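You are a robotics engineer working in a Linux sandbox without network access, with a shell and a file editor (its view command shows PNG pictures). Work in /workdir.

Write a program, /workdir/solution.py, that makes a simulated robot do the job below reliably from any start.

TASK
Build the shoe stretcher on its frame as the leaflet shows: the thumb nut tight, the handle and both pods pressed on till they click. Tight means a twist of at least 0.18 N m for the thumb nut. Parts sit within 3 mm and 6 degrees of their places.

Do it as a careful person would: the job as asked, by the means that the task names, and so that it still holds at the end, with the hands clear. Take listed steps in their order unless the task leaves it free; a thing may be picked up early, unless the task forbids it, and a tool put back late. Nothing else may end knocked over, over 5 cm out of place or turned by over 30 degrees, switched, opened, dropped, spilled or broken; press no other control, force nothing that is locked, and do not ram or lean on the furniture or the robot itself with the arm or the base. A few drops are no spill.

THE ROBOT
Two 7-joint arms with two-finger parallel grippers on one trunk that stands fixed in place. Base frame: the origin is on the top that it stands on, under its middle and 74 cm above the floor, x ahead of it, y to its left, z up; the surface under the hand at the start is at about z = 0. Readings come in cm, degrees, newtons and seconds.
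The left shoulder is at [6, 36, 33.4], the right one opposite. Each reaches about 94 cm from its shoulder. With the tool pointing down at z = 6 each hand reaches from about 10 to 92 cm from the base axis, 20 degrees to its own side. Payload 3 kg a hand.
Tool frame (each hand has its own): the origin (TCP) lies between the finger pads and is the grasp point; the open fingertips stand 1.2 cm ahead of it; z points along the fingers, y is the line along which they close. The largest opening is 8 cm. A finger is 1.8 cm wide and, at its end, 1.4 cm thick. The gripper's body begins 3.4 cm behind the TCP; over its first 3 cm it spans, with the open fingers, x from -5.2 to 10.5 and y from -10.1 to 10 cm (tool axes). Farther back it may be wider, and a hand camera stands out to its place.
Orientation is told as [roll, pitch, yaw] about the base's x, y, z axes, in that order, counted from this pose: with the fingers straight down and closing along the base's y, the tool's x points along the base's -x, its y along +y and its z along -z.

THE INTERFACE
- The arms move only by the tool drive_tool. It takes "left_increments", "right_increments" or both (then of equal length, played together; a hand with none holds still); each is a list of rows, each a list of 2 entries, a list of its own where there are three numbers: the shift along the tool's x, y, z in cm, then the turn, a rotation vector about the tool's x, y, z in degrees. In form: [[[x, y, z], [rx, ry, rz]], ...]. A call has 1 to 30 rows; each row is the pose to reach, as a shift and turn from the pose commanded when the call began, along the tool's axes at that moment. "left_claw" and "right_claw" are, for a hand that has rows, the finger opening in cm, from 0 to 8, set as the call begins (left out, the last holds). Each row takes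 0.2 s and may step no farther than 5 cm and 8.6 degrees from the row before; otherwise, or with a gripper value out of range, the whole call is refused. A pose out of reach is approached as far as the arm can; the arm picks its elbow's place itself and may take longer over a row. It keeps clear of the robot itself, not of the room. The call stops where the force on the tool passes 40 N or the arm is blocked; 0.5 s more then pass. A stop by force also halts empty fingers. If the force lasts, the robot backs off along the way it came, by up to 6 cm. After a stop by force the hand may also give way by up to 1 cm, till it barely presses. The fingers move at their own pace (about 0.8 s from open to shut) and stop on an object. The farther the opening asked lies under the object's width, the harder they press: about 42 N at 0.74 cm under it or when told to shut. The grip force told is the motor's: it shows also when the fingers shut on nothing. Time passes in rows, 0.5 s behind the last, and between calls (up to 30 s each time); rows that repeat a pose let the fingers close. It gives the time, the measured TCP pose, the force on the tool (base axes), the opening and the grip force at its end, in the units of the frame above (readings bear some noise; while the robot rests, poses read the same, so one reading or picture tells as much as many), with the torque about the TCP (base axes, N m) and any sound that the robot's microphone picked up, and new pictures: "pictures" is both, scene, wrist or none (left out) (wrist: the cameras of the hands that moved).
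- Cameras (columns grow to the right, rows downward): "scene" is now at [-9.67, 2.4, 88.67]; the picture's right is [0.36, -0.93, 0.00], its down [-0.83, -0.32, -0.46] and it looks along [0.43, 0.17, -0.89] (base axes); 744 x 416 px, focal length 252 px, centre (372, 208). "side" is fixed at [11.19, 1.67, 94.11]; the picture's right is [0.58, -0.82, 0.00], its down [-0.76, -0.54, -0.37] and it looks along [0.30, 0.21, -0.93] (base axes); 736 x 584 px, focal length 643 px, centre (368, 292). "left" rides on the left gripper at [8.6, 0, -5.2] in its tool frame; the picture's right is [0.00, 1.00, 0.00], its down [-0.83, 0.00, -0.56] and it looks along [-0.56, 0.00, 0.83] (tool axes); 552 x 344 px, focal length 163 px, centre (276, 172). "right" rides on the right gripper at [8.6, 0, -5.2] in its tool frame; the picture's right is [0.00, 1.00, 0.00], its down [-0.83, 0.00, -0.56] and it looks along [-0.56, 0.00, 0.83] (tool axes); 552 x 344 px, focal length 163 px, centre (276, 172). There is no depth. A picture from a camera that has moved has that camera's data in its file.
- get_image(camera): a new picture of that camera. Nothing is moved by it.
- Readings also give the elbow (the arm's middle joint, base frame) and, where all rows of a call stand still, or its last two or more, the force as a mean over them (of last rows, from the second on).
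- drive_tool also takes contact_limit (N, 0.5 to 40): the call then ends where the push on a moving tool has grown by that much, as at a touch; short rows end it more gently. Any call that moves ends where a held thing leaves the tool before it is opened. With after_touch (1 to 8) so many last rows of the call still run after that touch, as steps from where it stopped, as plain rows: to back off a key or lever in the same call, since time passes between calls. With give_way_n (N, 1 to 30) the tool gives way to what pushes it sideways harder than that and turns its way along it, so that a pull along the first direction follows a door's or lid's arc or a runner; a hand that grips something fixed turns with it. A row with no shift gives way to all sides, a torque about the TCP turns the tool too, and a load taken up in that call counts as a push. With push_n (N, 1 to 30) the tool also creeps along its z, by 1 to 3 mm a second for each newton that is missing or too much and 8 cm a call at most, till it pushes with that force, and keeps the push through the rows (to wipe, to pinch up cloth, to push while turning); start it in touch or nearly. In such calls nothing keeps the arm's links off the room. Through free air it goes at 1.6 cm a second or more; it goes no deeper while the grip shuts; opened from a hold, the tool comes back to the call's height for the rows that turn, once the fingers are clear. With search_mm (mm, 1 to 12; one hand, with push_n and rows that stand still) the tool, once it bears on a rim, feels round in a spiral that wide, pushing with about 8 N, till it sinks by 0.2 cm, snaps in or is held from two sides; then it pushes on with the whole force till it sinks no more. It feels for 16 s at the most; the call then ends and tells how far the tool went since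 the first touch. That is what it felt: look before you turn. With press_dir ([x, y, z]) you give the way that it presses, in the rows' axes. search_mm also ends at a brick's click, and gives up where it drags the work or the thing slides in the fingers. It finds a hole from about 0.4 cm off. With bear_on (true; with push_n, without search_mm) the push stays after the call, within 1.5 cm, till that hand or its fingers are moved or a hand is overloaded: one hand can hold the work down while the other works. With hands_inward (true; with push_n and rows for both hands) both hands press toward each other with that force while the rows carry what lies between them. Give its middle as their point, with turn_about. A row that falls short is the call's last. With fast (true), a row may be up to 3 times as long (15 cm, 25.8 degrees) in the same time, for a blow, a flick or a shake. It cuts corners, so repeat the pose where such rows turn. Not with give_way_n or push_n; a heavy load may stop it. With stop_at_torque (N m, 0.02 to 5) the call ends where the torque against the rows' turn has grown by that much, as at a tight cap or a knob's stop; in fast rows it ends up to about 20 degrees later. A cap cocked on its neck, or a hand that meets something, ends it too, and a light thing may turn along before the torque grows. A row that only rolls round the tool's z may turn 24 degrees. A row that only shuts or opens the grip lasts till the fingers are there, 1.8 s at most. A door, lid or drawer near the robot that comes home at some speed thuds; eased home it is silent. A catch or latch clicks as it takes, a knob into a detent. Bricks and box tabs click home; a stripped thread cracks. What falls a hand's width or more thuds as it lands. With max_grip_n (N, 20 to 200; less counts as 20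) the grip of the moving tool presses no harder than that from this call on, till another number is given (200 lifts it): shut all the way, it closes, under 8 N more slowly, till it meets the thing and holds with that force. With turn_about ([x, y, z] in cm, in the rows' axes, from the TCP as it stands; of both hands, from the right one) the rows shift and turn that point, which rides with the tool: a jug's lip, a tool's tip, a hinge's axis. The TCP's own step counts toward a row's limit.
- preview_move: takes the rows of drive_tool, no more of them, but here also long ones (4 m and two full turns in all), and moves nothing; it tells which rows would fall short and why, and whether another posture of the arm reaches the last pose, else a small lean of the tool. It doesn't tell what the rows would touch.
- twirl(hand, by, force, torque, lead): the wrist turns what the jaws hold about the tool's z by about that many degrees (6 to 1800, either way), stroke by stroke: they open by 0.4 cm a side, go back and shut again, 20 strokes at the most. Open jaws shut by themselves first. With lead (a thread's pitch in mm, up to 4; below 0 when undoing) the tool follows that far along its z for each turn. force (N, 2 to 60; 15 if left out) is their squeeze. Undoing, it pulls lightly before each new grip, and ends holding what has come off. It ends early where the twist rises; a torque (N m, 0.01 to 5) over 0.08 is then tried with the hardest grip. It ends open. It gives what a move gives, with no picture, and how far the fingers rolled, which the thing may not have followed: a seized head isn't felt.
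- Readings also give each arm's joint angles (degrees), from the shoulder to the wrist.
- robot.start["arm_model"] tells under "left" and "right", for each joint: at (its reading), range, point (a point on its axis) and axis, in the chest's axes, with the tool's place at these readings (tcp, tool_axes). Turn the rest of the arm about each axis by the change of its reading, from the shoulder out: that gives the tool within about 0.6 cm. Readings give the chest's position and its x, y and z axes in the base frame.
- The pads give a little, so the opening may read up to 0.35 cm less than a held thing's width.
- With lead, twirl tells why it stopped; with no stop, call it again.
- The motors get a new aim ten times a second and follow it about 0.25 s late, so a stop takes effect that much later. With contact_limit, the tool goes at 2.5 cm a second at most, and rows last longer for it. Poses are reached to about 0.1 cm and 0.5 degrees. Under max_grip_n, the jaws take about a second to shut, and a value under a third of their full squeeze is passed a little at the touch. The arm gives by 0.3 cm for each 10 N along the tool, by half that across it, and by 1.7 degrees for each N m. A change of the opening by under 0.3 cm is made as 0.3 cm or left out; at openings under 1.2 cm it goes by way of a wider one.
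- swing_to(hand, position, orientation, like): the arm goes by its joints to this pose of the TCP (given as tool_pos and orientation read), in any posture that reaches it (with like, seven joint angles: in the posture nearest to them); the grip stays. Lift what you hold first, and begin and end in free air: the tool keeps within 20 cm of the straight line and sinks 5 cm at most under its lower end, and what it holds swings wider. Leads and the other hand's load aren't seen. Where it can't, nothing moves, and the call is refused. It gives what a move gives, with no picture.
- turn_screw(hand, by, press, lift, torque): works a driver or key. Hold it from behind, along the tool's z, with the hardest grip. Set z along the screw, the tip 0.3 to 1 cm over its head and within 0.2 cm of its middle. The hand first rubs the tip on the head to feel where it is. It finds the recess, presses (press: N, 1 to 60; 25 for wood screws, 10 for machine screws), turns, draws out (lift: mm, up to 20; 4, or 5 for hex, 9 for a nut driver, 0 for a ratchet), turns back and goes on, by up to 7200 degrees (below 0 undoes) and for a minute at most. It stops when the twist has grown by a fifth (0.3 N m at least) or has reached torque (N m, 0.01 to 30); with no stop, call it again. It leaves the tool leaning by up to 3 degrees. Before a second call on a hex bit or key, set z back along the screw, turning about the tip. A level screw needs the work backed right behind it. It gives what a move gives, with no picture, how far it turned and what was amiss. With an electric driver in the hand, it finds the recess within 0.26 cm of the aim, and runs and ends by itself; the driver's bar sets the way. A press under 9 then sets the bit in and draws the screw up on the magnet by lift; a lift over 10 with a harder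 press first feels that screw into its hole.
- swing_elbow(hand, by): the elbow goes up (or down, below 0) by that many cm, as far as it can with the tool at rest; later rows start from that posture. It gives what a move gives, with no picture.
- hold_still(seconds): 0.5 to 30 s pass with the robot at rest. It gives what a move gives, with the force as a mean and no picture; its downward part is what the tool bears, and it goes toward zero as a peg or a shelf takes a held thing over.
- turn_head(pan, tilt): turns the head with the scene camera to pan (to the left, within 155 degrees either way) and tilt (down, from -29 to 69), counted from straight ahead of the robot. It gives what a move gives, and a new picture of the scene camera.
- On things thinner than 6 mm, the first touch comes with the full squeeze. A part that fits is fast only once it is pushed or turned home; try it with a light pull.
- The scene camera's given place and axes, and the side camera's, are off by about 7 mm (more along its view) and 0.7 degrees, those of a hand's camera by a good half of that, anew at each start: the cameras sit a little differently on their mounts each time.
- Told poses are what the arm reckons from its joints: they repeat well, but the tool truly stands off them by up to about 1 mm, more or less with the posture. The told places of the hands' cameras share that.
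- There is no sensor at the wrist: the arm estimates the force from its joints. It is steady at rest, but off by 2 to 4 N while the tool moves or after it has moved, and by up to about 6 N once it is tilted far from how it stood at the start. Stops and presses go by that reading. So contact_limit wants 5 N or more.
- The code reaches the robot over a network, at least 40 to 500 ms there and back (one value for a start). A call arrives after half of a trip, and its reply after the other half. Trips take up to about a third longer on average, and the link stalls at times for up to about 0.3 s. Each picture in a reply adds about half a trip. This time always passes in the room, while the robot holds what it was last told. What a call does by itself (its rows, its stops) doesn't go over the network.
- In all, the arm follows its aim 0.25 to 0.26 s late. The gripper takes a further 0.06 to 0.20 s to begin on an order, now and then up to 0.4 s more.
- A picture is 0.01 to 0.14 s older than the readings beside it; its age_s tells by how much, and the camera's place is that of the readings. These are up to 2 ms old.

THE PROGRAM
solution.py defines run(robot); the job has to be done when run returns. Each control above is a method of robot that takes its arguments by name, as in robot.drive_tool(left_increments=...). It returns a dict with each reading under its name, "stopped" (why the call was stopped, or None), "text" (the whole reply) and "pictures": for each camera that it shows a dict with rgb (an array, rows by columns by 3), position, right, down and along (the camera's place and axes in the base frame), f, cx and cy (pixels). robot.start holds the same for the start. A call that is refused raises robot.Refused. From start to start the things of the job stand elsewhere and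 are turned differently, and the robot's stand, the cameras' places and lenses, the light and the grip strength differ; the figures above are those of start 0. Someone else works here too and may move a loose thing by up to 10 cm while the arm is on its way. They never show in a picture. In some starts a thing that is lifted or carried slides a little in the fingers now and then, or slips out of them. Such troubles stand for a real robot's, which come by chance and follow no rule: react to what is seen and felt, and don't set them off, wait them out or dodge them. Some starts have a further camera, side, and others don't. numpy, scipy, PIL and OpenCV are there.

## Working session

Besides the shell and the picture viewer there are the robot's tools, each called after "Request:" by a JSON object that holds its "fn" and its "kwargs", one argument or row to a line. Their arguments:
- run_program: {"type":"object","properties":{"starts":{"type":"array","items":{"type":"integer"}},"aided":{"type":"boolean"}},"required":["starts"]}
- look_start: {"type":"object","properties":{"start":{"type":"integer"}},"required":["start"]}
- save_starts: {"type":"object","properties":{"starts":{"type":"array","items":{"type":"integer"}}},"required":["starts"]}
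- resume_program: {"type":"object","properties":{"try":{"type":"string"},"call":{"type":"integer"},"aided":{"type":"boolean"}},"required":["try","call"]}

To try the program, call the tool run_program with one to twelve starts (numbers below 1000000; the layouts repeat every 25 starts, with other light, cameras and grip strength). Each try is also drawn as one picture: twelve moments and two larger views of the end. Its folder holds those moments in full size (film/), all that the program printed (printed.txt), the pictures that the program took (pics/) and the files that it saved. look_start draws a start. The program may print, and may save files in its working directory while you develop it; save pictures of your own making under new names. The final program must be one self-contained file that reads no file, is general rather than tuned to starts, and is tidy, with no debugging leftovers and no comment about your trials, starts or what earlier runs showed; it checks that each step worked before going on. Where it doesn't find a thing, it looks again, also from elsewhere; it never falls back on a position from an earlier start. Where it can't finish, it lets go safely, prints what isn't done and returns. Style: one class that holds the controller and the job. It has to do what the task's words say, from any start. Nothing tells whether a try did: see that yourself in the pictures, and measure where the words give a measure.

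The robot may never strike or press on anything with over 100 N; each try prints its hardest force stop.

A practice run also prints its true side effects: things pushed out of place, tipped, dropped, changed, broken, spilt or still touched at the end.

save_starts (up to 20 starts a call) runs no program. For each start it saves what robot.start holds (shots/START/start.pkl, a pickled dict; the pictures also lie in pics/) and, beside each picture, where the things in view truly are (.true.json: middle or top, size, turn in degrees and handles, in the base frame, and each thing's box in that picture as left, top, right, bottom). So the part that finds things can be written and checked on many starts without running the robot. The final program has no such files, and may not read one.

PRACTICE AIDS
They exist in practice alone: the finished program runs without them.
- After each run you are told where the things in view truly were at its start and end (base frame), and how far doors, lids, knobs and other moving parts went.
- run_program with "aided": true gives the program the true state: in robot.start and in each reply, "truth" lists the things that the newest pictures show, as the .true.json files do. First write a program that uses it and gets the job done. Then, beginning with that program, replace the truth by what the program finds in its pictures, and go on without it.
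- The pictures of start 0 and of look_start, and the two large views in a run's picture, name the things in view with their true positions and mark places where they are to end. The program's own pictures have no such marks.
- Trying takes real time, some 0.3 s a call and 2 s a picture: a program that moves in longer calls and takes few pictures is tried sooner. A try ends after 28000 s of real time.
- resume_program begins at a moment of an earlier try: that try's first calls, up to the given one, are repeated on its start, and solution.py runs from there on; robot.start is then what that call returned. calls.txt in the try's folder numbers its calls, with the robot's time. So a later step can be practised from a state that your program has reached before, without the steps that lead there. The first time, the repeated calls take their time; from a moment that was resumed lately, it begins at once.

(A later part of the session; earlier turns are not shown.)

```bash
cd /workdir && cat src/h_job.py
```

```text
# ---------------------------------------------------------------- the robot at work

SURVEY = ((-16, -2, 19, 0), (2, -2, 14, 0), (24, -2, 19, 0), (29, -1, 19, -90), (3, -1, 14, -90), (-15, -1, 19, -90),
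          (-14, -4, 19, -179), (0, 1, 14, -179), (22, -1, 19, -179))
SWEEP = ((0.2, 0.2), (0.2, 0.5), (0.2, 0.8), (0.5, 0.8), (0.8, 0.8), (0.75, 0.5), (0.8, 0.2), (0.5, 0.2))
PROBES = ((0, 0), (0, 0), (0.17, 0), (-0.17, 0), (0, 0.17), (0, -0.17))
SEATED = 0.22
SHOWN = 0.37
TIGHT = 0.18
TWIST = 0.3


class Fitter:
    """Drives the arms through the job, one at a time. A step that goes wrong raises RuntimeError and is tried afresh."""

    def __init__(self, robot):
        self.robot, self.state = robot, robot.start
        self.arms = [arm_of(robot.start, hand) for hand in ("left", "right")]
        self.world = {}
        self.lost, self.stuck, self.fast = set(PARTS), set(), set()
        self.leads = {}
        self.mounted = []
        self.held = None
        self.clicks = 0
        self.misses, self.doubts = Counter(), Counter()
        self.rng = np.random.default_rng(0)

    # ------------------------------------------------------------ moving

    def reading(self, key):
        return self.state[f"{self.arm.hand}_{key}"]

    @property
    def tool(self):
        return tool_pose(self.reading("tool_pos"), *self.reading("orientation"))

    @property
    def joints(self):
        return np.array([self.reading("joint angles")], float)

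    @property
    def opening(self):
        return self.reading("opening")

    @property
    def load(self):
        return carry(self.held.pose, SHAPES[self.held.name].hull) if self.held else NO_LOAD

    def ground(self):
        return terrain(self.world, [self.held.name] if self.held else [])

    def listen(self, reply):
        self.clicks += any(word in str(reply.get("heard")) for word in ("snap", "click"))

    def note(self, state):
        """Takes in the reply to a move and notices a part that has slipped."""
        self.state = state
        self.listen(state)
        if self.held and (self.opening < 0.3 or "left the tool" in (state["stopped"] or "")):
            name = self.held.name
            self.world[name], self.held = self.tool @ self.held.pose, None
            self.lost.add(name)
            raise RuntimeError(f"the {name} slipped out of the fingers")

    def drive(self, path, opening=None, **options):
        """Plays poses as rows and tells whether all of them were played."""
        if opening is not None:
            options[f"{self.arm.hand}_claw"] = float(np.clip(opening, 0, 8))
        for first in range(0, len(path), 20):
            rows = [step_of(inv(self.tool) @ T).reshape(2, 3).tolist() for T in path[first:first + 20]]
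            self.note(self.robot.drive_tool(**{f"{self.arm.hand}_increments": rows}, **options))
            if self.state["stopped"] or any("out of reach" in key for key in self.state):
                return False
        return True

    def move(self, *goals, **options):
        return self.drive(through(self.tool, *goals), **options)

    def ease(self, goal, force=8, step=0.35):
        """Moves gently, creeping over the last of the way, and stops at a touch."""
        path = [self.tool, *line(self.tool, goal, step, 2)]
        return self.drive(path[1:-2] + line(path[-3:][0], goal, 0.12, 2), contact_limit=force)

    def set_fingers(self, opening):
        self.drive([self.tool], opening)

    def travel(self, goal, ahead=(), opening=None, hint=np.zeros((0, 7))):
        """Goes to a pose clear of everything, in a posture from which the poses ahead can be followed."""
        ground = self.ground()
        for _ in range(3):
            now = leeway(self.arm, ground, self.joints)[0]
            for way in ways(ground, self.tool, goal, max(self.opening, opening or 0), self.load):
                least, joints = follow(self.arm, ground, self.joints, through(self.tool, *way, goal))
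                if least[0] > min(0, now - 0.2) and follow(self.arm, ground, joints, ahead)[0] > 0:
                    if way[0][2, 3] > self.tool[2, 3] + 0.3:
                        self.move(way[0])
                    if self.move(*way[1:], goal, opening=opening):
                        return
                    break
            if not self.swing(ground, *arrivals(self.arm, ground, goal, ahead, hint)):
                break
            if self.move(*way_out(self.arm, ground, goal, self.load)[::-1], goal, opening=opening):
                return
        raise RuntimeError("no way to a pose was found")

    def swing(self, ground, ends, leeways):
        """Swings the arm, high over the table, into one of some postures; tells whether it got there."""
        for tried in range(min(len(ends) + 1, 4) if len(ends) else 0):
            self.drive(way_out(self.arm, ground, self.tool, self.load))
            for stops in islice(swings(self.arm, ground, self.joints[0], ends, leeways), tried, tried + 1):
                with suppress(self.robot.Refused):
                    for joints, tool in zip(stops, forward(self.arm, stops)[0]):
                        angles = Rotation.from_matrix((tool @ DOWN)[:3, :3]).as_euler("xyz", degrees=True)
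                        self.note(self.robot.swing_to(hand=self.arm.hand, position=tool[:3, 3].tolist(),
                                                      orientation=angles.tolist(), like=joints.tolist()))
                    return True
        return False

    def park(self):
        parked = np.array([PARKED[self.arm.hand]], float)
        if not self.swing(self.ground(), parked, np.zeros(1)):
            self.travel(forward(self.arm, parked)[0][0])

    def use(self, arm):
        if arm is not self.arm:
            self.park()
            self.arm = arm

    def visit(self, goals, onward, opening):
        """Takes an arm to one of some poses, from which it can go on by a shift; gives that pose."""
        ground = self.ground()
        for arm in sorted(self.arms, key=lambda arm: arm is not self.arm):
            costs = cramp(arm, ground, goals, opening, opening) + turns_between(self.tool[None], goals)[0] / 45 + goals[:, 2, 3] / 2
            for goal in goals[np.argsort(costs)[:min(np.isfinite(costs).sum(), 5)]]:
                ahead = through(goal, shifted(goal, onward))
                if len(arrivals(arm, ground, goal, ahead, self.joints)[0]):
                    with suppress(RuntimeError):
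                        self.use(arm)
                        self.travel(goal, ahead, opening)
                        return goal
        raise RuntimeError("no arm gets to a place")

    # ------------------------------------------------------------ looking

    def look(self):
        reply = self.robot.get_image(camera=self.arm.hand)
        self.listen(reply)
        return make_view(reply["pictures"][self.arm.hand], self.tool, self.opening, self.arm.mount)

    def peek(self, place, yaws):
        """A list with a picture of a place, taken with one of some headings of the hand; empty if no arm gets there."""
        with suppress(RuntimeError):
            self.visit(lookouts(self.ground(), place, yaws), 0 * UP, 8)
            return [self.look()]
        return []

    def place(self, name, T):
        """Notes where a thing is. If it lies on its holder, that and the other part on it have come along."""
        before, self.world[name] = self.world.get(name, T), T
        self.lost.discard(name)
        self.leads.pop(name, None)
        if on_holder(name, self.world):
            holder, choices = HOLDERS[name][0], holders_under(name, T)
            old = self.world.get(holder, choices[0])
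            self.world[holder] = min(choices, key=lambda H: apart(H, old)[1])
            for other in mates(name, self.world) if apart(before, T)[0] > 0.8 else ():
                self.world[other] = self.world[holder] @ inv(old) @ self.world[other]

    def search(self, name, views, area, hints=(), tries=(0,)):
        """Looks for a thing in an area of the pictures, once for each looseness. A doubtful match is kept as a lead."""
        others, fits = {other: T for other, T in self.world.items() if other not in self.lost}, []
        hints = [*hints] + [H @ pose((HOLDERS[name][1], 0, 0)) @ PARTS[name].stances[0]
                            for other in mates(name, others) for H in holders_under(other, others[other])]
        for loose in tries:
            fits.append(best_in(name, stance_groups(name, name in self.world, loose), views, area, others, loose, self.rng, hints))
            if fits[-1][0] > FOUND - 0.08 * min(self.doubts[name], 4):
                self.place(name, fits[-1][1])
                return True
        self.leads[name] = max(fits, key=lambda fit: fit[0])[1]
        return False

    def bench(self):
        return self.world["frame"][:2, 3] + ((-30, -27), (29, 38))

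    def survey(self):
        """Finds the frame, sets the cameras right by it and finds the parts round it."""
        left, right = self.arms
        self.arm = right
        self.move(at_height(self.tool, 36), forward(right, np.array([PARKED["right"]]))[0][0])
        self.arm = left
        for x, y in product((36, 42, 31), (22, 45, 0)):
            self.move(tool_pose((x, y, 32)))
            if self.search("frame", [self.look()], ((15, y - 42), (55, y + 42))):
                break
            self.doubts["frame"] += y == 0
        else:
            raise RuntimeError("the frame was not found")
        views = []
        for dy, dx, z, yaw in SURVEY:
            x, y = self.world["frame"][:2, 3] + (dx, dy)
            self.move(tool_pose((x, y, z), yaw=max(yaw, np.degrees(np.arctan2(y - 36, x - 6)) - 200)))
            views.append(self.look())
        _, self.world["frame"], left.mount = calibrate(self.world["frame"], views, left.mount, self.rng)
        views += self.calibrate_right()
        for name in ("spindle", "wheel", "handle", "yoke", *HALVES, "heel", "nut", *SOCKETS):
            self.search(name, views, self.bench(), tries=(0, 0, 0))

    def calibrate_right(self):
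        """Sets the right hand's camera right and gives its pictures. That arm stays unused if it can't see the frame well."""
        frame, right, views = self.world["frame"], self.arms.pop(), []
        if norm(frame[:2, 3] - right.base) < 75:
            self.use(right)
            for yaw in (-90, 0, 90, 170):
                with suppress(RuntimeError):
                    self.travel(tool_pose((*frame[:2, 3] - (0, 3), 15), yaw=yaw))
                    views.append(self.look())
        if len(views) > 2:
            fit, _, right.mount = calibrate(frame, views, right.mount, self.rng)
            if fit > 0.55:
                self.arms.append(right)
                return views
        self.use(self.arms[0])
        return []

    def find(self, name):
        """Looks for a part from several sides of the place where it seemed to be, and then all over the bench."""
        views, lead = [], self.leads.pop(name, self.world.get(name))
        centre, hints = carry(lead, SHAPES[name].centre), [lead]
        seat = nearest_seat(name, lead, self.world["frame"])
        for yaw in heading(self.tool @ DOWN) + np.array([0, -90, 90, 180]):
            for view in self.peek(centre, yaw + np.array([0, -30, 30])):
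                views.append(view)
                if norm((seat[:3, 3] - centre)[:2]) < 8:
                    hints.append(seated_seen(name, seat, self.world, view)[1])
                if len(views) > 1 and self.search(name, views, (centre - 13, centre + 13), hints, [int(len(views) > 2)]):
                    return
        low, high = self.bench()
        for shares in SWEEP:
            views += self.peek(np.r_[low + (high - low) * self.rng.normal(shares, 0.04), 0], np.arange(0, 360, 45))
        if not self.search(name, views, self.bench(), hints, (0, 0, 1, 1)):
            self.doubts[name] += 1
            raise RuntimeError(f"the {name} was not found")

    def measure(self):
        """The pose of the held part and that of its seat, both from one picture."""
        held, view = self.held, self.look()
        held.support, self.world[held.name] = held_seen(held.name, self.tool @ held.pose, self.world, view)
        held.pose = inv(self.tool) @ self.world[held.name]
        frame = assembly_seen(self.world, self.mounted, view)
        return self.world[held.name], nearest_seat(held.name, self.world[held.name], frame)

    def check(self, name):
        """How far a part that was let go still is from its seat. The frame has play in its tray, so its pose is kept up."""
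        view = self.look()
        frame = assembly_seen(self.world, self.mounted, view)
        seat = nearest_seat(name, self.world[name], frame)
        score, T = seated_seen(name, seat, self.world, view)
        if score < SHOWN:
            self.lost.add(name)
            raise RuntimeError(f"the {name} does not show on its seat")
        self.world[name] = T
        level = at_height(pose(frame[:3, 3], yaw=heading(frame)), 0)
        motion = self.world["frame"] @ nudge(step_of(inv(self.world["frame"]) @ level) / 2) @ inv(self.world["frame"])
        self.world.update({other: motion @ self.world[other] for other in ("frame", *self.mounted)})
        return lag(name, T, seat, way_of(name, self.world))

    # ------------------------------------------------------------ taking and putting down

    def approach(self, name, move):
        """Hovers over a part and gives the tool pose that meets it, or None if it no longer lies as the move has it."""
        hover = backed(move.take)
        self.use(move.arm)
        self.travel(hover, through(hover, move.take) + move.path, move.grip.opening, move.postures)
        seen = still_there(name, self.world, self.look(), 0.15 + 0.08 * self.doubts[name], self.rng)
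        if seen is None:
            self.doubts[name] += 1
            self.lost.add(name)
            return None
        self.world[name] = min(seen @ PARTS[name].alike, key=lambda T: apart(T @ move.grip.tool, move.take)[1])
        take = self.world[name] @ move.grip.tool
        shift, turn = apart(take, move.take)
        if shift > 0.6 or turn > 12:
            return None
        self.move(backed(take, 3))
        return take

    def shove(self, name, move, start):
        slide = move.put[:3, 3] - move.take[:3, 3]
        self.lost.add(name)
        clear = self.ease(start)
        if clear:
            self.ease(shifted(start, slide), 12)
            self.world[name] = move.end
            self.move(shifted(self.tool, -0.4 * unit(slide)))
        self.back_out()
        if not clear:
            raise RuntimeError(f"the fingers did not get behind the {name}")
        self.lost.update(move.near)
        for other in move.near:
            self.find(other)

    def pick(self, name, grip, take):
        """Takes hold of a part; one that is stuck on the frame is drawn off."""
        if self.ease(take, 10) or apart(self.tool, take)[0] < 0.35:
            self.set_fingers(0)
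        if not max(grip.width - 0.7, 0.3) < self.opening < grip.width + grip.play:
            self.set_fingers(grip.opening)
            self.back_out()
            self.lost.add(name)
            raise RuntimeError(f"the {name} did not come between the fingers")
        _, T = best_fit(name, [take @ grip.holds], self.look(), self.world, (0.15, 0.15, 0.04, 1.5, 1.5, 4), None)
        self.held = Record(name=name, grip=grip, origin=take @ grip.holds, pose=inv(self.tool) @ T)
        if name in self.stuck:
            self.stuck.remove(name)
            self.ease(shifted(self.tool, -way_of(name, self.world) * (PARTS[name].gate + GATE_GAP)), 15)

    def let_go(self, gap):
        name = self.held.name
        self.world[name], self.held = self.tool @ self.held.pose, None
        self.set_fingers(self.opening + gap)

    def back_out(self):
        self.drive(line(self.tool, backed(self.tool), 1.2, 2))

    def put_down(self, end):
        name = self.held.name
        self.travel(raised(end @ inv(self.held.pose), 2), [end @ inv(self.held.pose)])
        self.measure()
        put = end @ inv(self.held.pose)
        self.move(raised(put, 1))
        self.ease(raised(put, -0.05))
        self.let_go(1.2)
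        self.back_out()
        self.world[name] = end

    def put_back(self):
        """Puts the held part down where it was taken or, failing that, on whatever lies under it."""
        name = self.held.name
        self.lost.add(name)
        with suppress(RuntimeError):
            self.put_down(self.held.origin)
        if self.held:
            self.ease(raised(self.tool, -carry(self.tool, self.load)[:, 2].min()))
            self.let_go(1.2)
            self.back_out()

    # ------------------------------------------------------------ mounting

    def aim(self, name, way, aside):
        """Brings the held part in line with its seat, just before it meets anything; gives its lag.

        Tiny moves stick, so each correction comes with a run-up.
        """
        item = PARTS[name]
        for remaining in range(4, -1, -1):
            T, seat = self.measure()
            if apart(self.held.pose, self.held.grip.holds)[1] > 20 or self.held.support < SHOWN:
                raise RuntimeError(f"the {name} has turned in the fingers")
            goal = shifted(seat, aside - way * (item.gate + GATE_GAP))
            miss = carry(goal, item.lead) - carry(T, item.lead)
            straight = apart(T, goal)[1] < item.lax
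            if not remaining or (straight and norm(np.cross(miss, way)) < 0.07 and abs(miss @ way) < 0.3):
                return lag(name, T, seat, way)
            tool = shifted(self.tool, miss) if straight else goal @ inv(self.held.pose)
            self.move(shifted(tool, -way * RUN_UP), tool)

    def advance(self, name, way, distance, force, step):
        """Moves the held part along its way till it touches; gives its lag."""
        self.ease(shifted(self.tool, way * distance), force, step)
        return lag(name, *self.measure(), way)

    def insert(self, name, move):
        """Brings the held part onto its pins or into its hole, and on as far as it goes under a light push."""
        item, way = PARTS[name], way_of(name, self.world)
        before = shifted(move.put, -way * (item.gate + GATE_GAP + RUN_UP - item.drop))
        self.travel(before, through(before, move.put))
        inside = item.gate - item.entry
        for _ in range(4):
            probe = np.insert(PROBES[self.misses[name] % len(PROBES)], np.abs(item.way).argmax(), 0)
            left = self.aim(name, way, self.world["frame"][:3, :3] @ probe)
            if name == "handle":
                self.push(way, 18, search_mm=3)
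                left = lag(name, *self.measure(), way)
            else:
                left = self.advance(name, way, left - inside, 7, 0.15)
            if inside + 0.25 < left < item.gate - 0.12:
                left = self.advance(name, way, left - inside, 13, 0.15)
            if left < inside + 0.25:
                break
            self.misses[name] += 1
            self.move(shifted(self.tool, -way * (item.gate + GATE_GAP + RUN_UP - left)))
        else:
            raise RuntimeError(f"the {name} would not go on")
        for force in (9, 14):
            if left > item.drop + 0.15 and name not in ("nut", *SOCKETS):
                left = self.advance(name, way, left - item.drop, force, 0.3)

    def shake_down(self, name):
        """Swings a toe half to and fro between the open fingers till it finds its short pin."""
        middle = self.tool
        for reach in (0.5, 0.9):
            if self.check(name) > 0.5:
                for side in (1, -1, 0):
                    self.ease(middle @ pose((0, side * reach, 0)), 7, 0.15)

    def push(self, way, force=30, **options):
        self.drive([self.tool] * 15, push_n=force, press_dir=(way @ self.tool[:3, :3]).tolist(), **options)

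    def press(self, name):
        """Presses a part home with the shut fingers."""
        way, clicks = way_of(name, self.world), self.clicks
        seat = seat_of(name, self.world)
        point = carry(seat, PARTS[name].press) - way * lag(name, self.world[name], seat, way)
        level = abs(way[2]) < 0.5
        touch = point + (0.6 * UP - 0.95 * way if level else 1.2 * UP)
        start = self.visit(np.array([tool_pose(touch - 2 * way, yaw=heading(self.world["frame"]) + yaw)
                                     for yaw in range(0, 360, 180 if level else 30)]), 2.5 * way, 0)
        self.ease(shifted(start, 2.1 * way))
        if name in CLICKING:
            self.push(way)
        else:
            self.ease(shifted(self.tool, way * PARTS[name].gate), 15, 0.15)
        self.move(start, raised(start, 2))
        if self.clicks > clicks:
            self.fast.add(name)

    def tighten(self):
        """Turns the nut, which is between the fingers, down its stud. The twist counts only with the fingers clear of the pins."""
        seat = seat_of("nut", self.world)[:3, 3]
        for height in (1.4, 1.2, *[1.05] * 6):
            self.note(self.robot.twirl(hand=self.arm.hand, by=720, force=20, torque=TWIST, lead=1.0))
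            why = self.state["stopped"] or ""
            twist = TWIST if "torque asked" in why else max(map(float, re.findall(r"([\d.]+) N m", why)), default=0)
            if twist > 1.2 * TIGHT and self.tool[2, 3] > seat[2] + 0.75:
                self.fast.add("nut")
            if "nut" in self.fast or self.opening < 1:
                break
            self.set_fingers(3.7)
            self.move(tool_pose(seat + height * UP, yaw=heading(self.tool @ DOWN)))

    def mount(self, name, move):
        """Mounts the held part and lets go of it."""
        clicks = self.clicks
        self.insert(name, move)
        if name == "handle" and self.clicks == clicks:
            self.push(way_of(name, self.world))
        if self.clicks > clicks:
            self.fast.add(name)
        if name == "nut":
            self.world[name], self.held = self.tool @ self.held.pose, None
            self.tighten()
        elif name in HALVES:
            self.let_go(0.5)
            self.shake_down(name)
        else:
            self.let_go(0.7)
        self.back_out()

    def home(self, name):
        """Whether a part is home: a click tells that, else the picture does, and the nut has to be tight as well."""
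        if name in CLICKING:
            if name not in self.fast:
                self.check(name)
            return name in self.fast
        return self.check(name) < SEATED and (name != "nut" or name in self.fast)

    def finish(self, name):
        """Presses or turns a part that is on its way till it is home."""
        for remaining in range(3, -1, -1):
            if self.home(name):
                self.world[name] = nearest_seat(name, self.world[name], self.world["frame"])
                self.mounted.append(name)
                return
            if remaining and name == "nut":
                grip = PARTS[name].grips[0]
                goal = self.visit(backed(self.world[name] @ PARTS[name].alike @ grip.tool, 4.9), -4.5 * UP, grip.opening)
                self.fast.discard(name)
                self.ease(backed(goal, -4.5))
                self.tighten()
                self.back_out()
            elif remaining:
                self.press(name)
        self.lost.add(name)
        if name != "nut":
            self.stuck.add(name)
        raise RuntimeError(f"the {name} would not go home")

    # ------------------------------------------------------------ the job

    def carry_out(self, name, move):
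        """Shoves a part, or takes it and mounts it or puts it down elsewhere. If that fails, it goes back where it was."""
        try:
            take = self.approach(name, move)
            if take is None:
                print(f"The {name} does not lie where it seemed to.")
            elif move.kind == "shove":
                self.shove(name, move, take)
            elif move.kind == "mount":
                self.pick(name, move.grip, take)
                self.mount(name, move)
            else:
                self.pick(name, move.grip, take)
                self.put_down(move.end)
                if move.kind == "right":
                    self.lost.add(name)
            return take is not None
        except RuntimeError:
            move.arm.mishaps.append(move.take)
            if self.held:
                move.arm.mishaps.append(move.put)
                self.put_back()
            raise

    def bring_on(self, name):
        if name in self.lost:
            self.find(name)
        if not engaged(name, self.world):
            self.stuck.discard(name)
        if name in self.stuck or not engaged(name, self.world):
            move = next_move(self.arms, name, self.world, name in self.stuck)
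            if not move:
                self.lost.add(name)
                self.stuck.discard(name)
                raise RuntimeError(f"there is no way to take the {name}")
            if not self.carry_out(name, move) or move.kind != "mount":
                return
        self.finish(name)

    def prepare(self, name):
        """Makes sure of a part's place, and takes a small part out of a place that the assembly would wall in."""
        for _ in range(4):
            try:
                if name in self.lost:
                    self.find(name)
                move = name in ("heel", "nut", *SOCKETS) and early_move(self.arms, name, self.world)
                if not move or (self.carry_out(name, move) and move.kind == "stage"):
                    return
            except RuntimeError as trouble:
                print(f"Trying again: {trouble}.")

    def work(self):
        self.survey()
        for name in sorted(ORDER, key=lambda name: name not in self.lost):
            self.prepare(name)
        for name in ORDER:
            for _ in range(16):
                try:
                    self.bring_on(name)
                except RuntimeError as trouble:
                    print(f"Trying again: {trouble}.")
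                if name in self.mounted:
                    break
            else:
                raise RuntimeError(f"the {name} could not be mounted")

    def run(self):
        try:
            self.work()
        except (RuntimeError, self.robot.Refused) as trouble:
            print(f"Stopped: {trouble}.")
        with suppress(RuntimeError, self.robot.Refused):
            if "frame" in self.world:
                self.drive(way_out(self.arm, self.ground(), self.tool))
        missing = [name for name in ORDER if name not in self.mounted]
        print(f"Not done: {', '.join(missing)}." if missing else "The shoe stretcher is built.")


def run(robot):
    Fitter(robot).run()
```

```bash
cd /workdir && cat dev/x_search.py && cat src/e_parts.py && cat dev/dig.sh && cat dev/tail.py
```

```text
class _Feeler(Fitter):
    def insert(s, name, move):
        if name not in s.tested and name != "handle":
            s.tested.add(name)
            item, way = PARTS[name], way_of(name, s.world)
            before = shifted(move.put, -way * (item.gate + GATE_GAP + RUN_UP - item.drop))
            s.travel(before, through(before, move.put))
            inside = item.gate - item.entry
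            for k in range(7 if name in SOCKETS else 3):
                a = s.luck.uniform(0, 6.28); r = 0.24 if name in SOCKETS else 0.33
                probe = np.insert((r * np.cos(a), r * np.sin(a)), np.abs(item.way).argmax(), 0)
                aside = s.world["frame"][:3, :3] @ probe
                left = s.aim(name, way, aside)
                first = s.advance(name, way, left - inside, 7, 0.15); t0 = s.tool; left = first; why = ''
                if first > inside + 0.25:
                    s.push(way, 10, search_mm=4); why = (s.state["stopped"] or '')[30:75]
                    left = lag(name, *s.measure(), way)
                _log('FEEL', name, aside.round(2), 'first %.2f then %.2f' % (first, left), 'went', (s.tool[:3, 3] - t0[:3, 3]).round(2), why)
                if name in s.fast or s.clicks > s.seen: s.seen = s.clicks; break
                s.ease(shifted(s.tool, -way * (item.gate + GATE_GAP + RUN_UP - left)), 15)
        Fitter.insert(s, name, move)
        s.seen = s.clicks
    def finish(s, name):
        Fitter.finish(s, name); s.seen = s.clicks
def _main(robot):
    me = _Feeler(robot)
    me.luck = np.random.default_rng(int(robot.start["pictures"]["left"]["rgb"].sum()))
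    me.tested = set(); me.seen = 0
    me.run()

# ---------------------------------------------------------------- how the parts are held and where they go

def grips(point, width, slack, yaw=0, leans=(0,), rolls=(0,), cost=0, firm=True, proud=0):
    """Tool poses in a part's axes, with the camera on either side; a leaning tool keeps its lowest corner as high.

    Only a firm grip serves for mounting. With the part on its seat, the fingers may reach by proud into the assembly.
    """
    found = []
    for lean, roll, flip in product(leans, rolls, (np.eye(4), FLIP)):
        lift = 0.9 * np.sin(np.radians(abs(lean))) - 1.2 * (1 - np.cos(np.radians(lean)))
        tool = pose(np.add(point, (0, 0, lift)), yaw=yaw) @ pose(roll=roll) @ pose(pitch=lean) @ DOWN @ flip
        found.append(Record(tool=tool, holds=inv(tool), width=width, opening=min(width + slack, 8), firm=firm, proud=proud,
                            play=0.05 + 0.05 * width if firm else 0.7, cost=cost + abs(lean) / 12 + abs(roll) / 8))
    return found


def spins(step, ends=(0,)):
    return [pose(roll=roll, yaw=yaw) for roll in range(0, 360, step) for yaw in ends]


def part(seat, lead, gate, entry, press, grips, stances, alike=UPRIGHT, way=(0, 0, -1), drop=0, lax=0.9):
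    """Seat and way are in the frame's axes; the rest is in the part's own.

    lead: the point that meets a pin or a hole first, at gate before the seat; it has to go in by entry.
    press: the point to press on. drop: how far over its seat it is let go. lax: the angle that it may be off.
    """
    return Record(seat=seat, lead=np.array(lead, float), gate=gate, entry=entry, press=np.array(press, float), grips=grips,
                  stances=np.array(stances), alike=np.array(alike), way=np.array(way, float), drop=drop, lax=lax)


GATE_GAP = 0.35
RUN_UP = 0.6
LEANS = (0, -15, 15, -30, 30, -45, 45)
HALVES = ("left half", "right half")
CLICKING = ("handle", *SOCKETS)


def half_part(side):
    """Only deep grips hold a toe half. They leave no room for a finger at the seat, so it slides down the last of the way."""
    holds = []
    for x, y, z, width, cost in ((1.2, 1.95, 2, 3.55, 0), (2.8, 1.8, 1.7, 3.35, 1), (-3.6, 1.5, 2.3, 3, 0)):
        holds += grips((x, side * y, z), width, 2, leans=LEANS[:3], cost=cost, firm=x > 0, proud=0.1)
        holds += grips((x, side * y, z), width, 2, leans=LEANS[3:], cost=cost + 1, firm=False)
    return part(pose((6.36, side * 0.42, 1.4)), (-4.44, side * 1.18, 0), 4.9, 0.6, (-6.1, side * 1.3, 4.4), holds, UPRIGHT, drop=2.9)


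def pod_part(name, side):
    holds = grips((-1.15, 0, 0.55), 1.5, 1.3, leans=(-12, -16), cost=-1, proud=0.34)
    holds += grips((-0.3, 0, 0.58), 1.5, 1.1, leans=LEANS, firm=False)
    for yaw in range(15, 180, 15):
        holds += grips((-0.15, 0, 0.58), 2, 1.1, yaw, LEANS, cost=3, firm=False)
    seat = pose(np.add((6.36, side * 0.42, 1.67), SOCKETS[name]), pitch=90)
    return part(seat, (1.16, 0, 0), 0.9, 0.5, (-1.14, 0, 0), holds, [pose((0, 0, 0.8))], spins(10), lax=4)


NUT_ON_TABLE = pose((0, 0, 0.7), pitch=90)
NUT_GRIPS = (grips((0, 0, 1.5), 2.4, 1.2) + grips((0, 0, 1.4), 2.4, 1, leans=LEANS, cost=0.5, firm=False)
             + grips((0, 0, 1.85), 2.4, 1, leans=(0, -10, 10, -20, 20, -30, 30), cost=2, firm=False))
SPINDLE_GRIPS = (grips((0.6, 0, 0.62), 0.7, 1.8, proud=3) + grips((4.3, 0, 0.95), 1.5, 1.4, leans=LEANS, cost=1)
                 + grips((0.3, 0, 0.62), 0.7, 1.6, leans=LEANS, cost=1) + grips((-2.6, 0, 0.62), 0.7, 1.6, leans=LEANS, cost=5))
HEEL_GRIPS = (grips((1.2, 0, 3.2), 5.3, 2.2, leans=LEANS[:5]) + grips((1.2, 0, 4.2), 5.1, 2.2, leans=LEANS[:5], cost=1)
              + grips((0.3, 0, 4.2), 5.1, 2.2, 90, LEANS[:5], cost=1, firm=False))
YOKE_GRIPS = (grips((-1.2, 0, 0.8), 4.5, 1.5, leans=LEANS[:3], proud=0.3) + grips((0, 0, 0.85), 3.8, 0.9, 90, cost=1, proud=0.4)
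              + grips((-1.2, 0, 0.45), 4.5, 1.2, leans=LEANS[:3], rolls=(-10, 10), firm=False)
              + [grip for x, y, width, yaw in ((-1.2, 0, 4.5, 0), (0, 0, 3.8, 90), (-0.68, -0.33, 4.5, -33), (-0.68, 0.33, 4.5, 33))
                 for lean in LEANS[:5] for grip in grips((x, y, 1.11), width, 1.2, yaw, [lean], cost=4 + abs(3 * y), firm=not (lean or y))])
WHEEL_GRIPS = grips((0, 0, 0.5), 3.6, 1.6, leans=LEANS[:3])
HANDLE_GRIPS = (grips((-0.6, 0, 0.82), 2.3, 1.4, leans=LEANS) + grips((-1.85, 0, 0.3), 2.3, 1.4, leans=LEANS, cost=0.5)
                + grips((0, 0, 0.82), 4.6, 1.2, 90, LEANS, firm=False))

PARTS = {
    "left half": half_part(1),
    "right half": half_part(-1),
    "spindle": part(pose((-6.53, 0, 3.8)), (4.26, 0, 0), 1.8, 1.1, (1, 0, 0), SPINDLE_GRIPS,
                    [pose((0, 0, 2.65)), pose((0, 0, 0.75), pitch=-2.4)], spins(15), lax=0.6),
    "heel": part(pose((-7.33, 0, 1.4)), (0.05, 0, 0), 4.2, 0.6, (0.05, 0, 4.4), HEEL_GRIPS, UPRIGHT),
    "yoke": part(pose((3.06, 0, 5.95)), (0, 0, -0.15), 1.1, 0.55, (-0.6, 0, 0.15), YOKE_GRIPS,
                 [pose((0, 0, 1.75)), pose((0, 0, 0.15))], drop=0.45, lax=1.5),
    "nut": part(pose((4.12, 0, 6.8), pitch=90), (0.7, 0, 0), 0.8, 0.2, (-0.7, 0, 0),
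                [Record(**{**vars(grip), "tool": inv(NUT_ON_TABLE) @ grip.tool, "holds": grip.holds @ NUT_ON_TABLE}) for grip in NUT_GRIPS],
                [NUT_ON_TABLE], spins(15), lax=1.5),
    "wheel": part(pose((-12.38, 0, 3.8)), (0, 0, 0), 3.2, 0.7, (-0.7, 0, 1.3), WHEEL_GRIPS,
                  [pose((0, 0, 3.4)), pose((0, 0, 1.92))], spins(15, (0, 180)), (1, 0, 0), lax=1.5),
    "handle": part(pose((-15.8, 0, 3.8)), (2.33, 0, 0), 1.4, 0.7, (-2.31, 0, 0), HANDLE_GRIPS,
                   [pose((0, 0, 2.58)), pose((0, 0, 1.23))], spins(10), (1, 0, 0), lax=1.5),
    "white pod": pod_part("white pod", 1),
    "blue pod": pod_part("blue pod", -1),
}
ORDER = list(PARTS)
HOLDERS = {"spindle": ("rest", 0), "handle": ("rest", -13.75), "yoke": ("board", 0), "wheel": ("board", -6.4)}


def fallen(name, turns, *pinches):
    """How a part may lie after a fall (roll and pitch), and how to pinch it then (a point, an axis and the width there).

    A part that can't be set right in one go is first turned into the first of these poses.
    """
    poses = [pose(roll=roll, pitch=pitch) for roll, pitch in turns]
    return Record(poses=[raised(T, -carry(T, SHAPES[name].hull)[:, 2].min()) for T in poses], pinches=pinches)


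FALLEN = {
    **{name: fallen(name, [(0, -90), (90 * side, 0), (-128 * side, 7)], ((1.5, 1.85 * side, 1.3), 1, 3.6),
                    ((0.8, 1.7 * side, 1.65), 2, 3.3), ((2.8, 1.6 * side, 1.4), 2, 2.8)) for name, side in zip(HALVES, (1, -1))},
    "spindle": fallen("spindle", [], ((0.6, 0, 0), 1, 0.7)),
    "heel": fallen("heel", [(0, 90), (95, -4), (-95, -4), (180, 0)], ((1, 0, 2.2), 1, 5.3), ((0.2, 0, 2.2), 0, 5.3), ((0.5, 0, 2.2), 2, 4.4)),
    "yoke": fallen("yoke", [], ((-1.2, 0, 0), 1, 4.5), ((0, 0, 0), 0, 3.8)),
    "nut": fallen("nut", [(0, 0), (0, 46), (0, -90)], ((-0.2, 0, 0), 1, 2.4)),
    "wheel": fallen("wheel", [(0, 90)], ((0, 0, 0), 1, 3.7)),
    "handle": fallen("handle", [(0, 90)], ((0, 0, 0), 1, 2.3)),
    **{name: fallen(name, [(0, -48), (0, -80)], ((-0.3, 0, 0), 1, 1.5)) for name in SOCKETS},
}
#!/bin/bash
# dig.sh NNN : digest of a run
cd /workdir
for r in runs/$1_*; do echo "== ${r#runs/}" $(grep -h '!!' $r/log.txt | sed -e 's/ *[0-9]* !! /:/; s/Trying again: //; s/does not lie where it seemed to/moved/; s/slipped out of the fingers/slip/; s/The shoe.*//; s/[Tt]he //g' | tr '\n' ' ') $(grep -h 'END' $r/log.txt | sed 's/.*END//') "| tw" $(grep " twirl" $r/log.txt | tail -n +4 | sed -e "s/.*\[[0-9.]*, [0-9.]*, \([0-9.]*\)\] \[.*F .* o \([0-9.]*\) q [-0-9 ]*/\1 /; s/STOP the twist at the wrist rose to the torque asked for/TQ/; s/STOP it turns too hard, or the strokes slip, at about/HARD/; s/{'fingers rolled': '//; s/.0', 'strokes': '/:/; s/'.*//")
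grep -h "passed its limit\|blocked\|leant\|REFUSED\|out of reach\|crack\|thud" $r/log.txt | sed -e 's/ q [-0-9 ]*//; s/stopped in row/r/; s/the force on the tool passed its limit at//; s/(the readings.*//; s/  */ /g' | cut -c1-190 | head -3; done


# ======================= development tail (never in the final file)
import pickle as _pk, time as _tm, traceback as _tb, builtins as _bi
np.set_printoptions(precision=2, suppress=True, linewidth=220)
_TN = {'left toe half':'left half','right toe half':'right half','heel block':'heel','cone spindle':'spindle','knurled wheel':'wheel','yoke plate':'yoke','thumb nut':'nut','stretcher handle':'handle','white bunion pod':'white pod','blue bunion pod':'blue pod','stretcher frame':'frame','spindle rest':'rest','fittings board':'board'}
_D = Record(n=0, clock=0, truth={}, f=None, looks=[], me=None, texts=[])
def _log(*a):
    if _D.f is None: _D.f = open('log.txt', 'w')
    _bi.print('%3d %5.0f' % (_D.n, _D.clock), *a, file=_D.f, flush=True)
def print(*a):
    _log('!!', *a)
    if a[0].startswith(('Stopped', 'Not done', 'The shoe')) or 'DROP' in a[0] or 'slipped' in a[0]: _bi.print(_D.n, a[0].replace('Trying again: ', ''))
def _ori(T): return ','.join('%d' % round(x) for x in Rotation.from_matrix((T @ DOWN)[:3, :3]).as_euler('xyz', degrees=True))
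def _tr(name):
    t = _D.truth.get(name)
    return '' if not t else 'TRUE@%d %s' % (t[0], ' '.join(str(v) for k, v in t[1].items() if k in ('centre', 'yaw', 'tilt')))
class _Robot:
    def __init__(s, r): s.r = r; s.start = r.start; s.Refused = r.Refused
    def __getattr__(s, k):
        def f(**kw):
            _D.n += 1
            try: l = getattr(s.r, k)(**kw)
            except s.Refused as e: _log(k, 'REFUSED', str(e)[:200]); raise
            T = l.get('truth') or []
            for t in (T['things'] if isinstance(T, dict) else T):
                if t['name'] in _TN: _D.truth[_TN[t['name']]] = (_D.n, t)
            if 'left_tool_pos' in l:
                _D.clock = l['clock']
                extra = {a: str(v)[:150] for a, v in l.items() if not (a.startswith(('left_', 'right_', 'chest', 'head', 'stopped in')) or a in ('text', 'pictures', 'truth', 'clock', 'stopped', 'stops so far') or 'joints allow' in a)}
                h = kw.get('hand') or ('right' if 'right_increments' in kw else 'left')
                o = {a: (len(v) if 'incr' in a else np.round(v, 1).tolist() if not isinstance(v, str) else v) for a, v in kw.items() if a not in ('hand', 'position', 'orientation', 'like')}
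                _log('  .', h[0].upper(), k[:5], ' '.join('%s=%s' % (a.replace(h + '_', '')[:4], v) for a, v in o.items()), '>', l[h + '_tool_pos'], l[h + '_orientation'], 'F', l[h + '_ft_force'], 'o', l[h + '_opening'], 'q', ' '.join('%d' % x for x in l[h + '_joint angles']), 'STOP ' + l['stopped'][:90] if l['stopped'] else '', extra or '')
                _D.texts.append((_D.n, l['text']))
            return l
        return f
def _wrap(name, after):
    own = hasattr(Fitter, name)
    old = getattr(Fitter, name) if own else globals()[name]
    def new(*a, **k):
        t = _tm.process_time(); r = old(*a, **k); after(r, _tm.process_time() - t, *a, **k); return r
    setattr(Fitter, name, new) if own else globals().__setitem__(name, new)
def _mv(r, t, chain, name, *a): _log('PLAN', name, r and '%s c%.1f take %s %s put %s %s w%.1f n%d' % (r.arm.hand + ' ' + r.kind, r.cost, r.take[:3, 3], _ori(r.take), r.put[:3, 3], _ori(r.put), r.grip.opening, len(r.path)), '%.1fs' % t)
_wrap('next_move', _mv); _wrap('early_move', _mv)
_wrap('sighting', lambda r, t, name, c, v, w: _log('SEE', name, '%.2f' % r[0], carry(r[1], SHAPES[name].centre), 'hd %.0f up %s' % (heading(r[1]), r[1][2, :3]), len(v), _tr(name)))
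_wrap('look', lambda r, t, me: _D.looks.append(dict(n=_D.n, tool=r.tool, opening=me.opening, mount=me.arm.mount, hand=me.arm.hand, world=dict(me.world), held=me.held and dict(vars(me.held)), truth={k: v[1] for k, v in _D.truth.items() if v[0] == _D.n})))
def _meas(r, t, me):
    T, seat = r; n = me.held.name; way = way_of(n, me.world); L = PARTS[n].lead; miss = carry(seat, L) - carry(T, L)
    fr = carry(seat, L) - carry(nearest_seat(n, T, me.world['frame']), L)
    _log('MEAS', n, 's%.2f' % me.held.support, 'slid', step_of(me.held.pose @ me.held.grip.tool).round(2), 'miss', miss, step_of(seat @ inv(T))[3:].round(1), 'fr', fr, 'c', carry(T, SHAPES[n].centre), _tr(n))
_wrap('measure', _meas)
_wrap('seated_seen', lambda r, t, name, seat, w, v: _log('SEAT', name, 's%.2f' % r[0], 'off', carry(r[1], PARTS[name].lead) - carry(seat, PARTS[name].lead), step_of(r[1] @ inv(seat))[3:].round(1), _tr(name)))
_run = run
def run(robot):
    try: (_main if '_main' in globals() else _run)(_Robot(robot))
    except Exception: _log(_tb.format_exc()); _bi.print(_tb.format_exc()[-120:])
    finally:
        _log('END cpu %.0f' % _tm.process_time()); _pk.dump(_D.looks, open('looks.pkl', 'wb')); _pk.dump(_D.texts, open('texts.pkl', 'wb'))
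```

```bash
cd /workdir && dev/dig.sh 036 | cut -c1-220 | grep -v FEEL | head -120
```

```text
== 036_start326 104:left half has turned in fingers. 135:right half moved. 166:right half has turned in fingers. 670: cpu 250 | tw 7.78 TQ 339:5
167 400 . L drive incr=7 claw=8.0 > [17.09, 6.12, 14.55] [-0.2, 0.4, 99.7] F [1.0, 1.6, 2.9] o 8.0{'left hand out of reach, approached as far as the arm can': 'row 5 (row 5: joint 5, 6 at it
168 401 . L drive incr=9 > [17.08, 6.16, 14.78] [-0.3, 0.9, 99.7] F [1.6, 1.8, 2.3] o 8.0{'left hand out of reach, approached as far as the arm can': 'row 1 (row 1: joint 5, 6 at its end (1 
== 036_start343 91:left half has turned in fingers. 150:right half has turned in fingers. 255:spindle would not go on. 661: cpu 264 | tw 7.84 TQ 142:4
== 036_start347 72:left half has turned in fingers. 137:right half has turned in fingers. 206:spindle has turned in fingers. 640: cpu 284 | tw 7.8 TQ 61:2
526 1140 . L drive incr=4 > [40.54, -2.13, 6.09] [12.6, 86.7, -57.3] F [-0.7, 1.5, 0.3] o 2.16{'left hand out of reach, approached as far as the arm can': 'row 4 (row 4: the arm is stretched
```

```bash
cd /workdir && grep -n "PLAN\|!!" runs/036_start347/log.txt | cut -c1-170 | head -60; cat runs/036_start347/printed.txt | tail -20 | cut -c1-300; ls runs/036_start347 | head -20
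```

```text
32: 34    74 PLAN heel left mount c1.0 take [47.96 37.88  3.19] 0,0,0 put [36.5  15.84  4.6 ] 0,0,-90 w7.5 n25 0.6s
33: 34    74 PLAN heel None 0.6s
34: 34    74 PLAN nut left mount c0.1 take [20.61  5.73  1.51] 0,0,-8 put [36.51  5.59  7.6 ] 0,0,-15 w3.6 n17 0.5s
35: 34    74 PLAN nut None 0.5s
36: 34    74 PLAN white pod left mount c7.2 take [ 33.76 -12.45   1.51] 0,-12,143 put [39.26  1.74  5.52] 0,78,-70 w2.8 n43 12.5s
37: 34    74 PLAN white pod None 12.5s
38: 34    74 PLAN blue pod left shove c15.5 take [42.06 14.88  1.57] 0,30,0 put [42.06 31.88  1.57] 0,30,0 w0.0 n16 37.0s
39: 34    74 PLAN blue pod None 44.3s
40: 34    74 PLAN left half left mount c1.2 take [ 48.87 -11.42   2.03] 0,0,-105 put [38.89  2.15  6.3 ] 0,0,-90 w5.5 n19 0.5s
81: 72   176 !! Trying again: the left half has turned in the fingers.
86: 77   182 PLAN left half right mount c1.2 take [ 48.92 -11.61   2.02] 0,0,-106 put [38.89  2.15  6.3 ] 0,0,-90 w5.5 n19 2.1s
112:102   232 PLAN right half left mount c0.1 take [23.96 -7.56  2.03] 0,0,94 put [34.21  2.17  6.3 ] 0,0,90 w5.5 n18 0.4s
149:137   299 !! Trying again: the right half has turned in the fingers.
156:144   315 PLAN right half left mount c0.3 take [23.88 -7.49  2.01] 0,0,-86 put [34.21  2.17  6.3 ] 0,0,-90 w5.5 n18 0.4s
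177:164   345 PLAN spindle right mount c1.1 take [26.66 21.58  3.3 ] 0,0,-82 put [36.5  15.67  4.42] 0,0,-90 w2.5 n17 1.4s
222:206   418 !! Trying again: the spindle has turned in the fingers.
227:211   424 PLAN spindle right mount c6.1 take [26.7  21.75  3.26] 0,0,98 put [36.5  15.67  4.42] 0,0,90 w2.5 n17 1.3s
246:229   452 PLAN heel left mount c1.0 take [47.96 37.88  3.19] 0,0,0 put [36.48 15.81  4.6 ] 0,0,-90 w7.5 n25 0.4s
299:278   544 PLAN yoke left mount c2.0 take [47.55 21.36  2.6 ] 0,0,1 put [36.49  6.61  7.25] 0,0,0 w4.7 n19 0.2s
344:319   608 PLAN nut left mount c0.1 take [20.61  5.73  1.51] 0,0,-8 put [36.47  5.57  7.6 ] 0,0,-15 w3.6 n18 0.4s
396:367   817 PLAN wheel left mount c2.0 take [47.51 27.69  3.93] 0,0,90 put [36.43 22.09  4.3 ] 0,0,90 w5.2 n16 0.5s
450:417   931 PLAN handle left stage c4.4 take [25.15 35.78  3.3 ] 0,30,7 put [38.   35.76  2.05] 0,0,10 w5.8 n18 2.9s
465:431   958 PLAN handle left mount c0.1 take [37.89 36.35  2.05] 0,0,-80 put [36.42 26.07  4.62] 0,0,-90 w3.7 n16 0.7s
484:449  1004 PLAN white pod left mount c10.3 take [ 33.76 -12.45   1.51] 0,-12,143 put [39.2   1.7   5.52] 0,78,-70 w2.8 n44 11.8s
575:532  1155 PLAN blue pod left shove c15.5 take [42.06 14.88  1.57] 0,30,0 put [42.06 31.88  1.57] 0,30,0 w0.0 n16 35.3s
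590:546  1216 PLAN blue pod left mount c1.0 take [44.31 32.69  1.51] 0,-12,-122 put [33.43  0.9   5.22] 0,78,-140 w2.8 n27 0.4s
692:640  1376 !! The shoe stretcher is built.
640 The shoe stretcher is built.
calls.txt
film
film.png
log.txt
looks.pkl
pics
printed.txt
solution.py
texts.pkl
```

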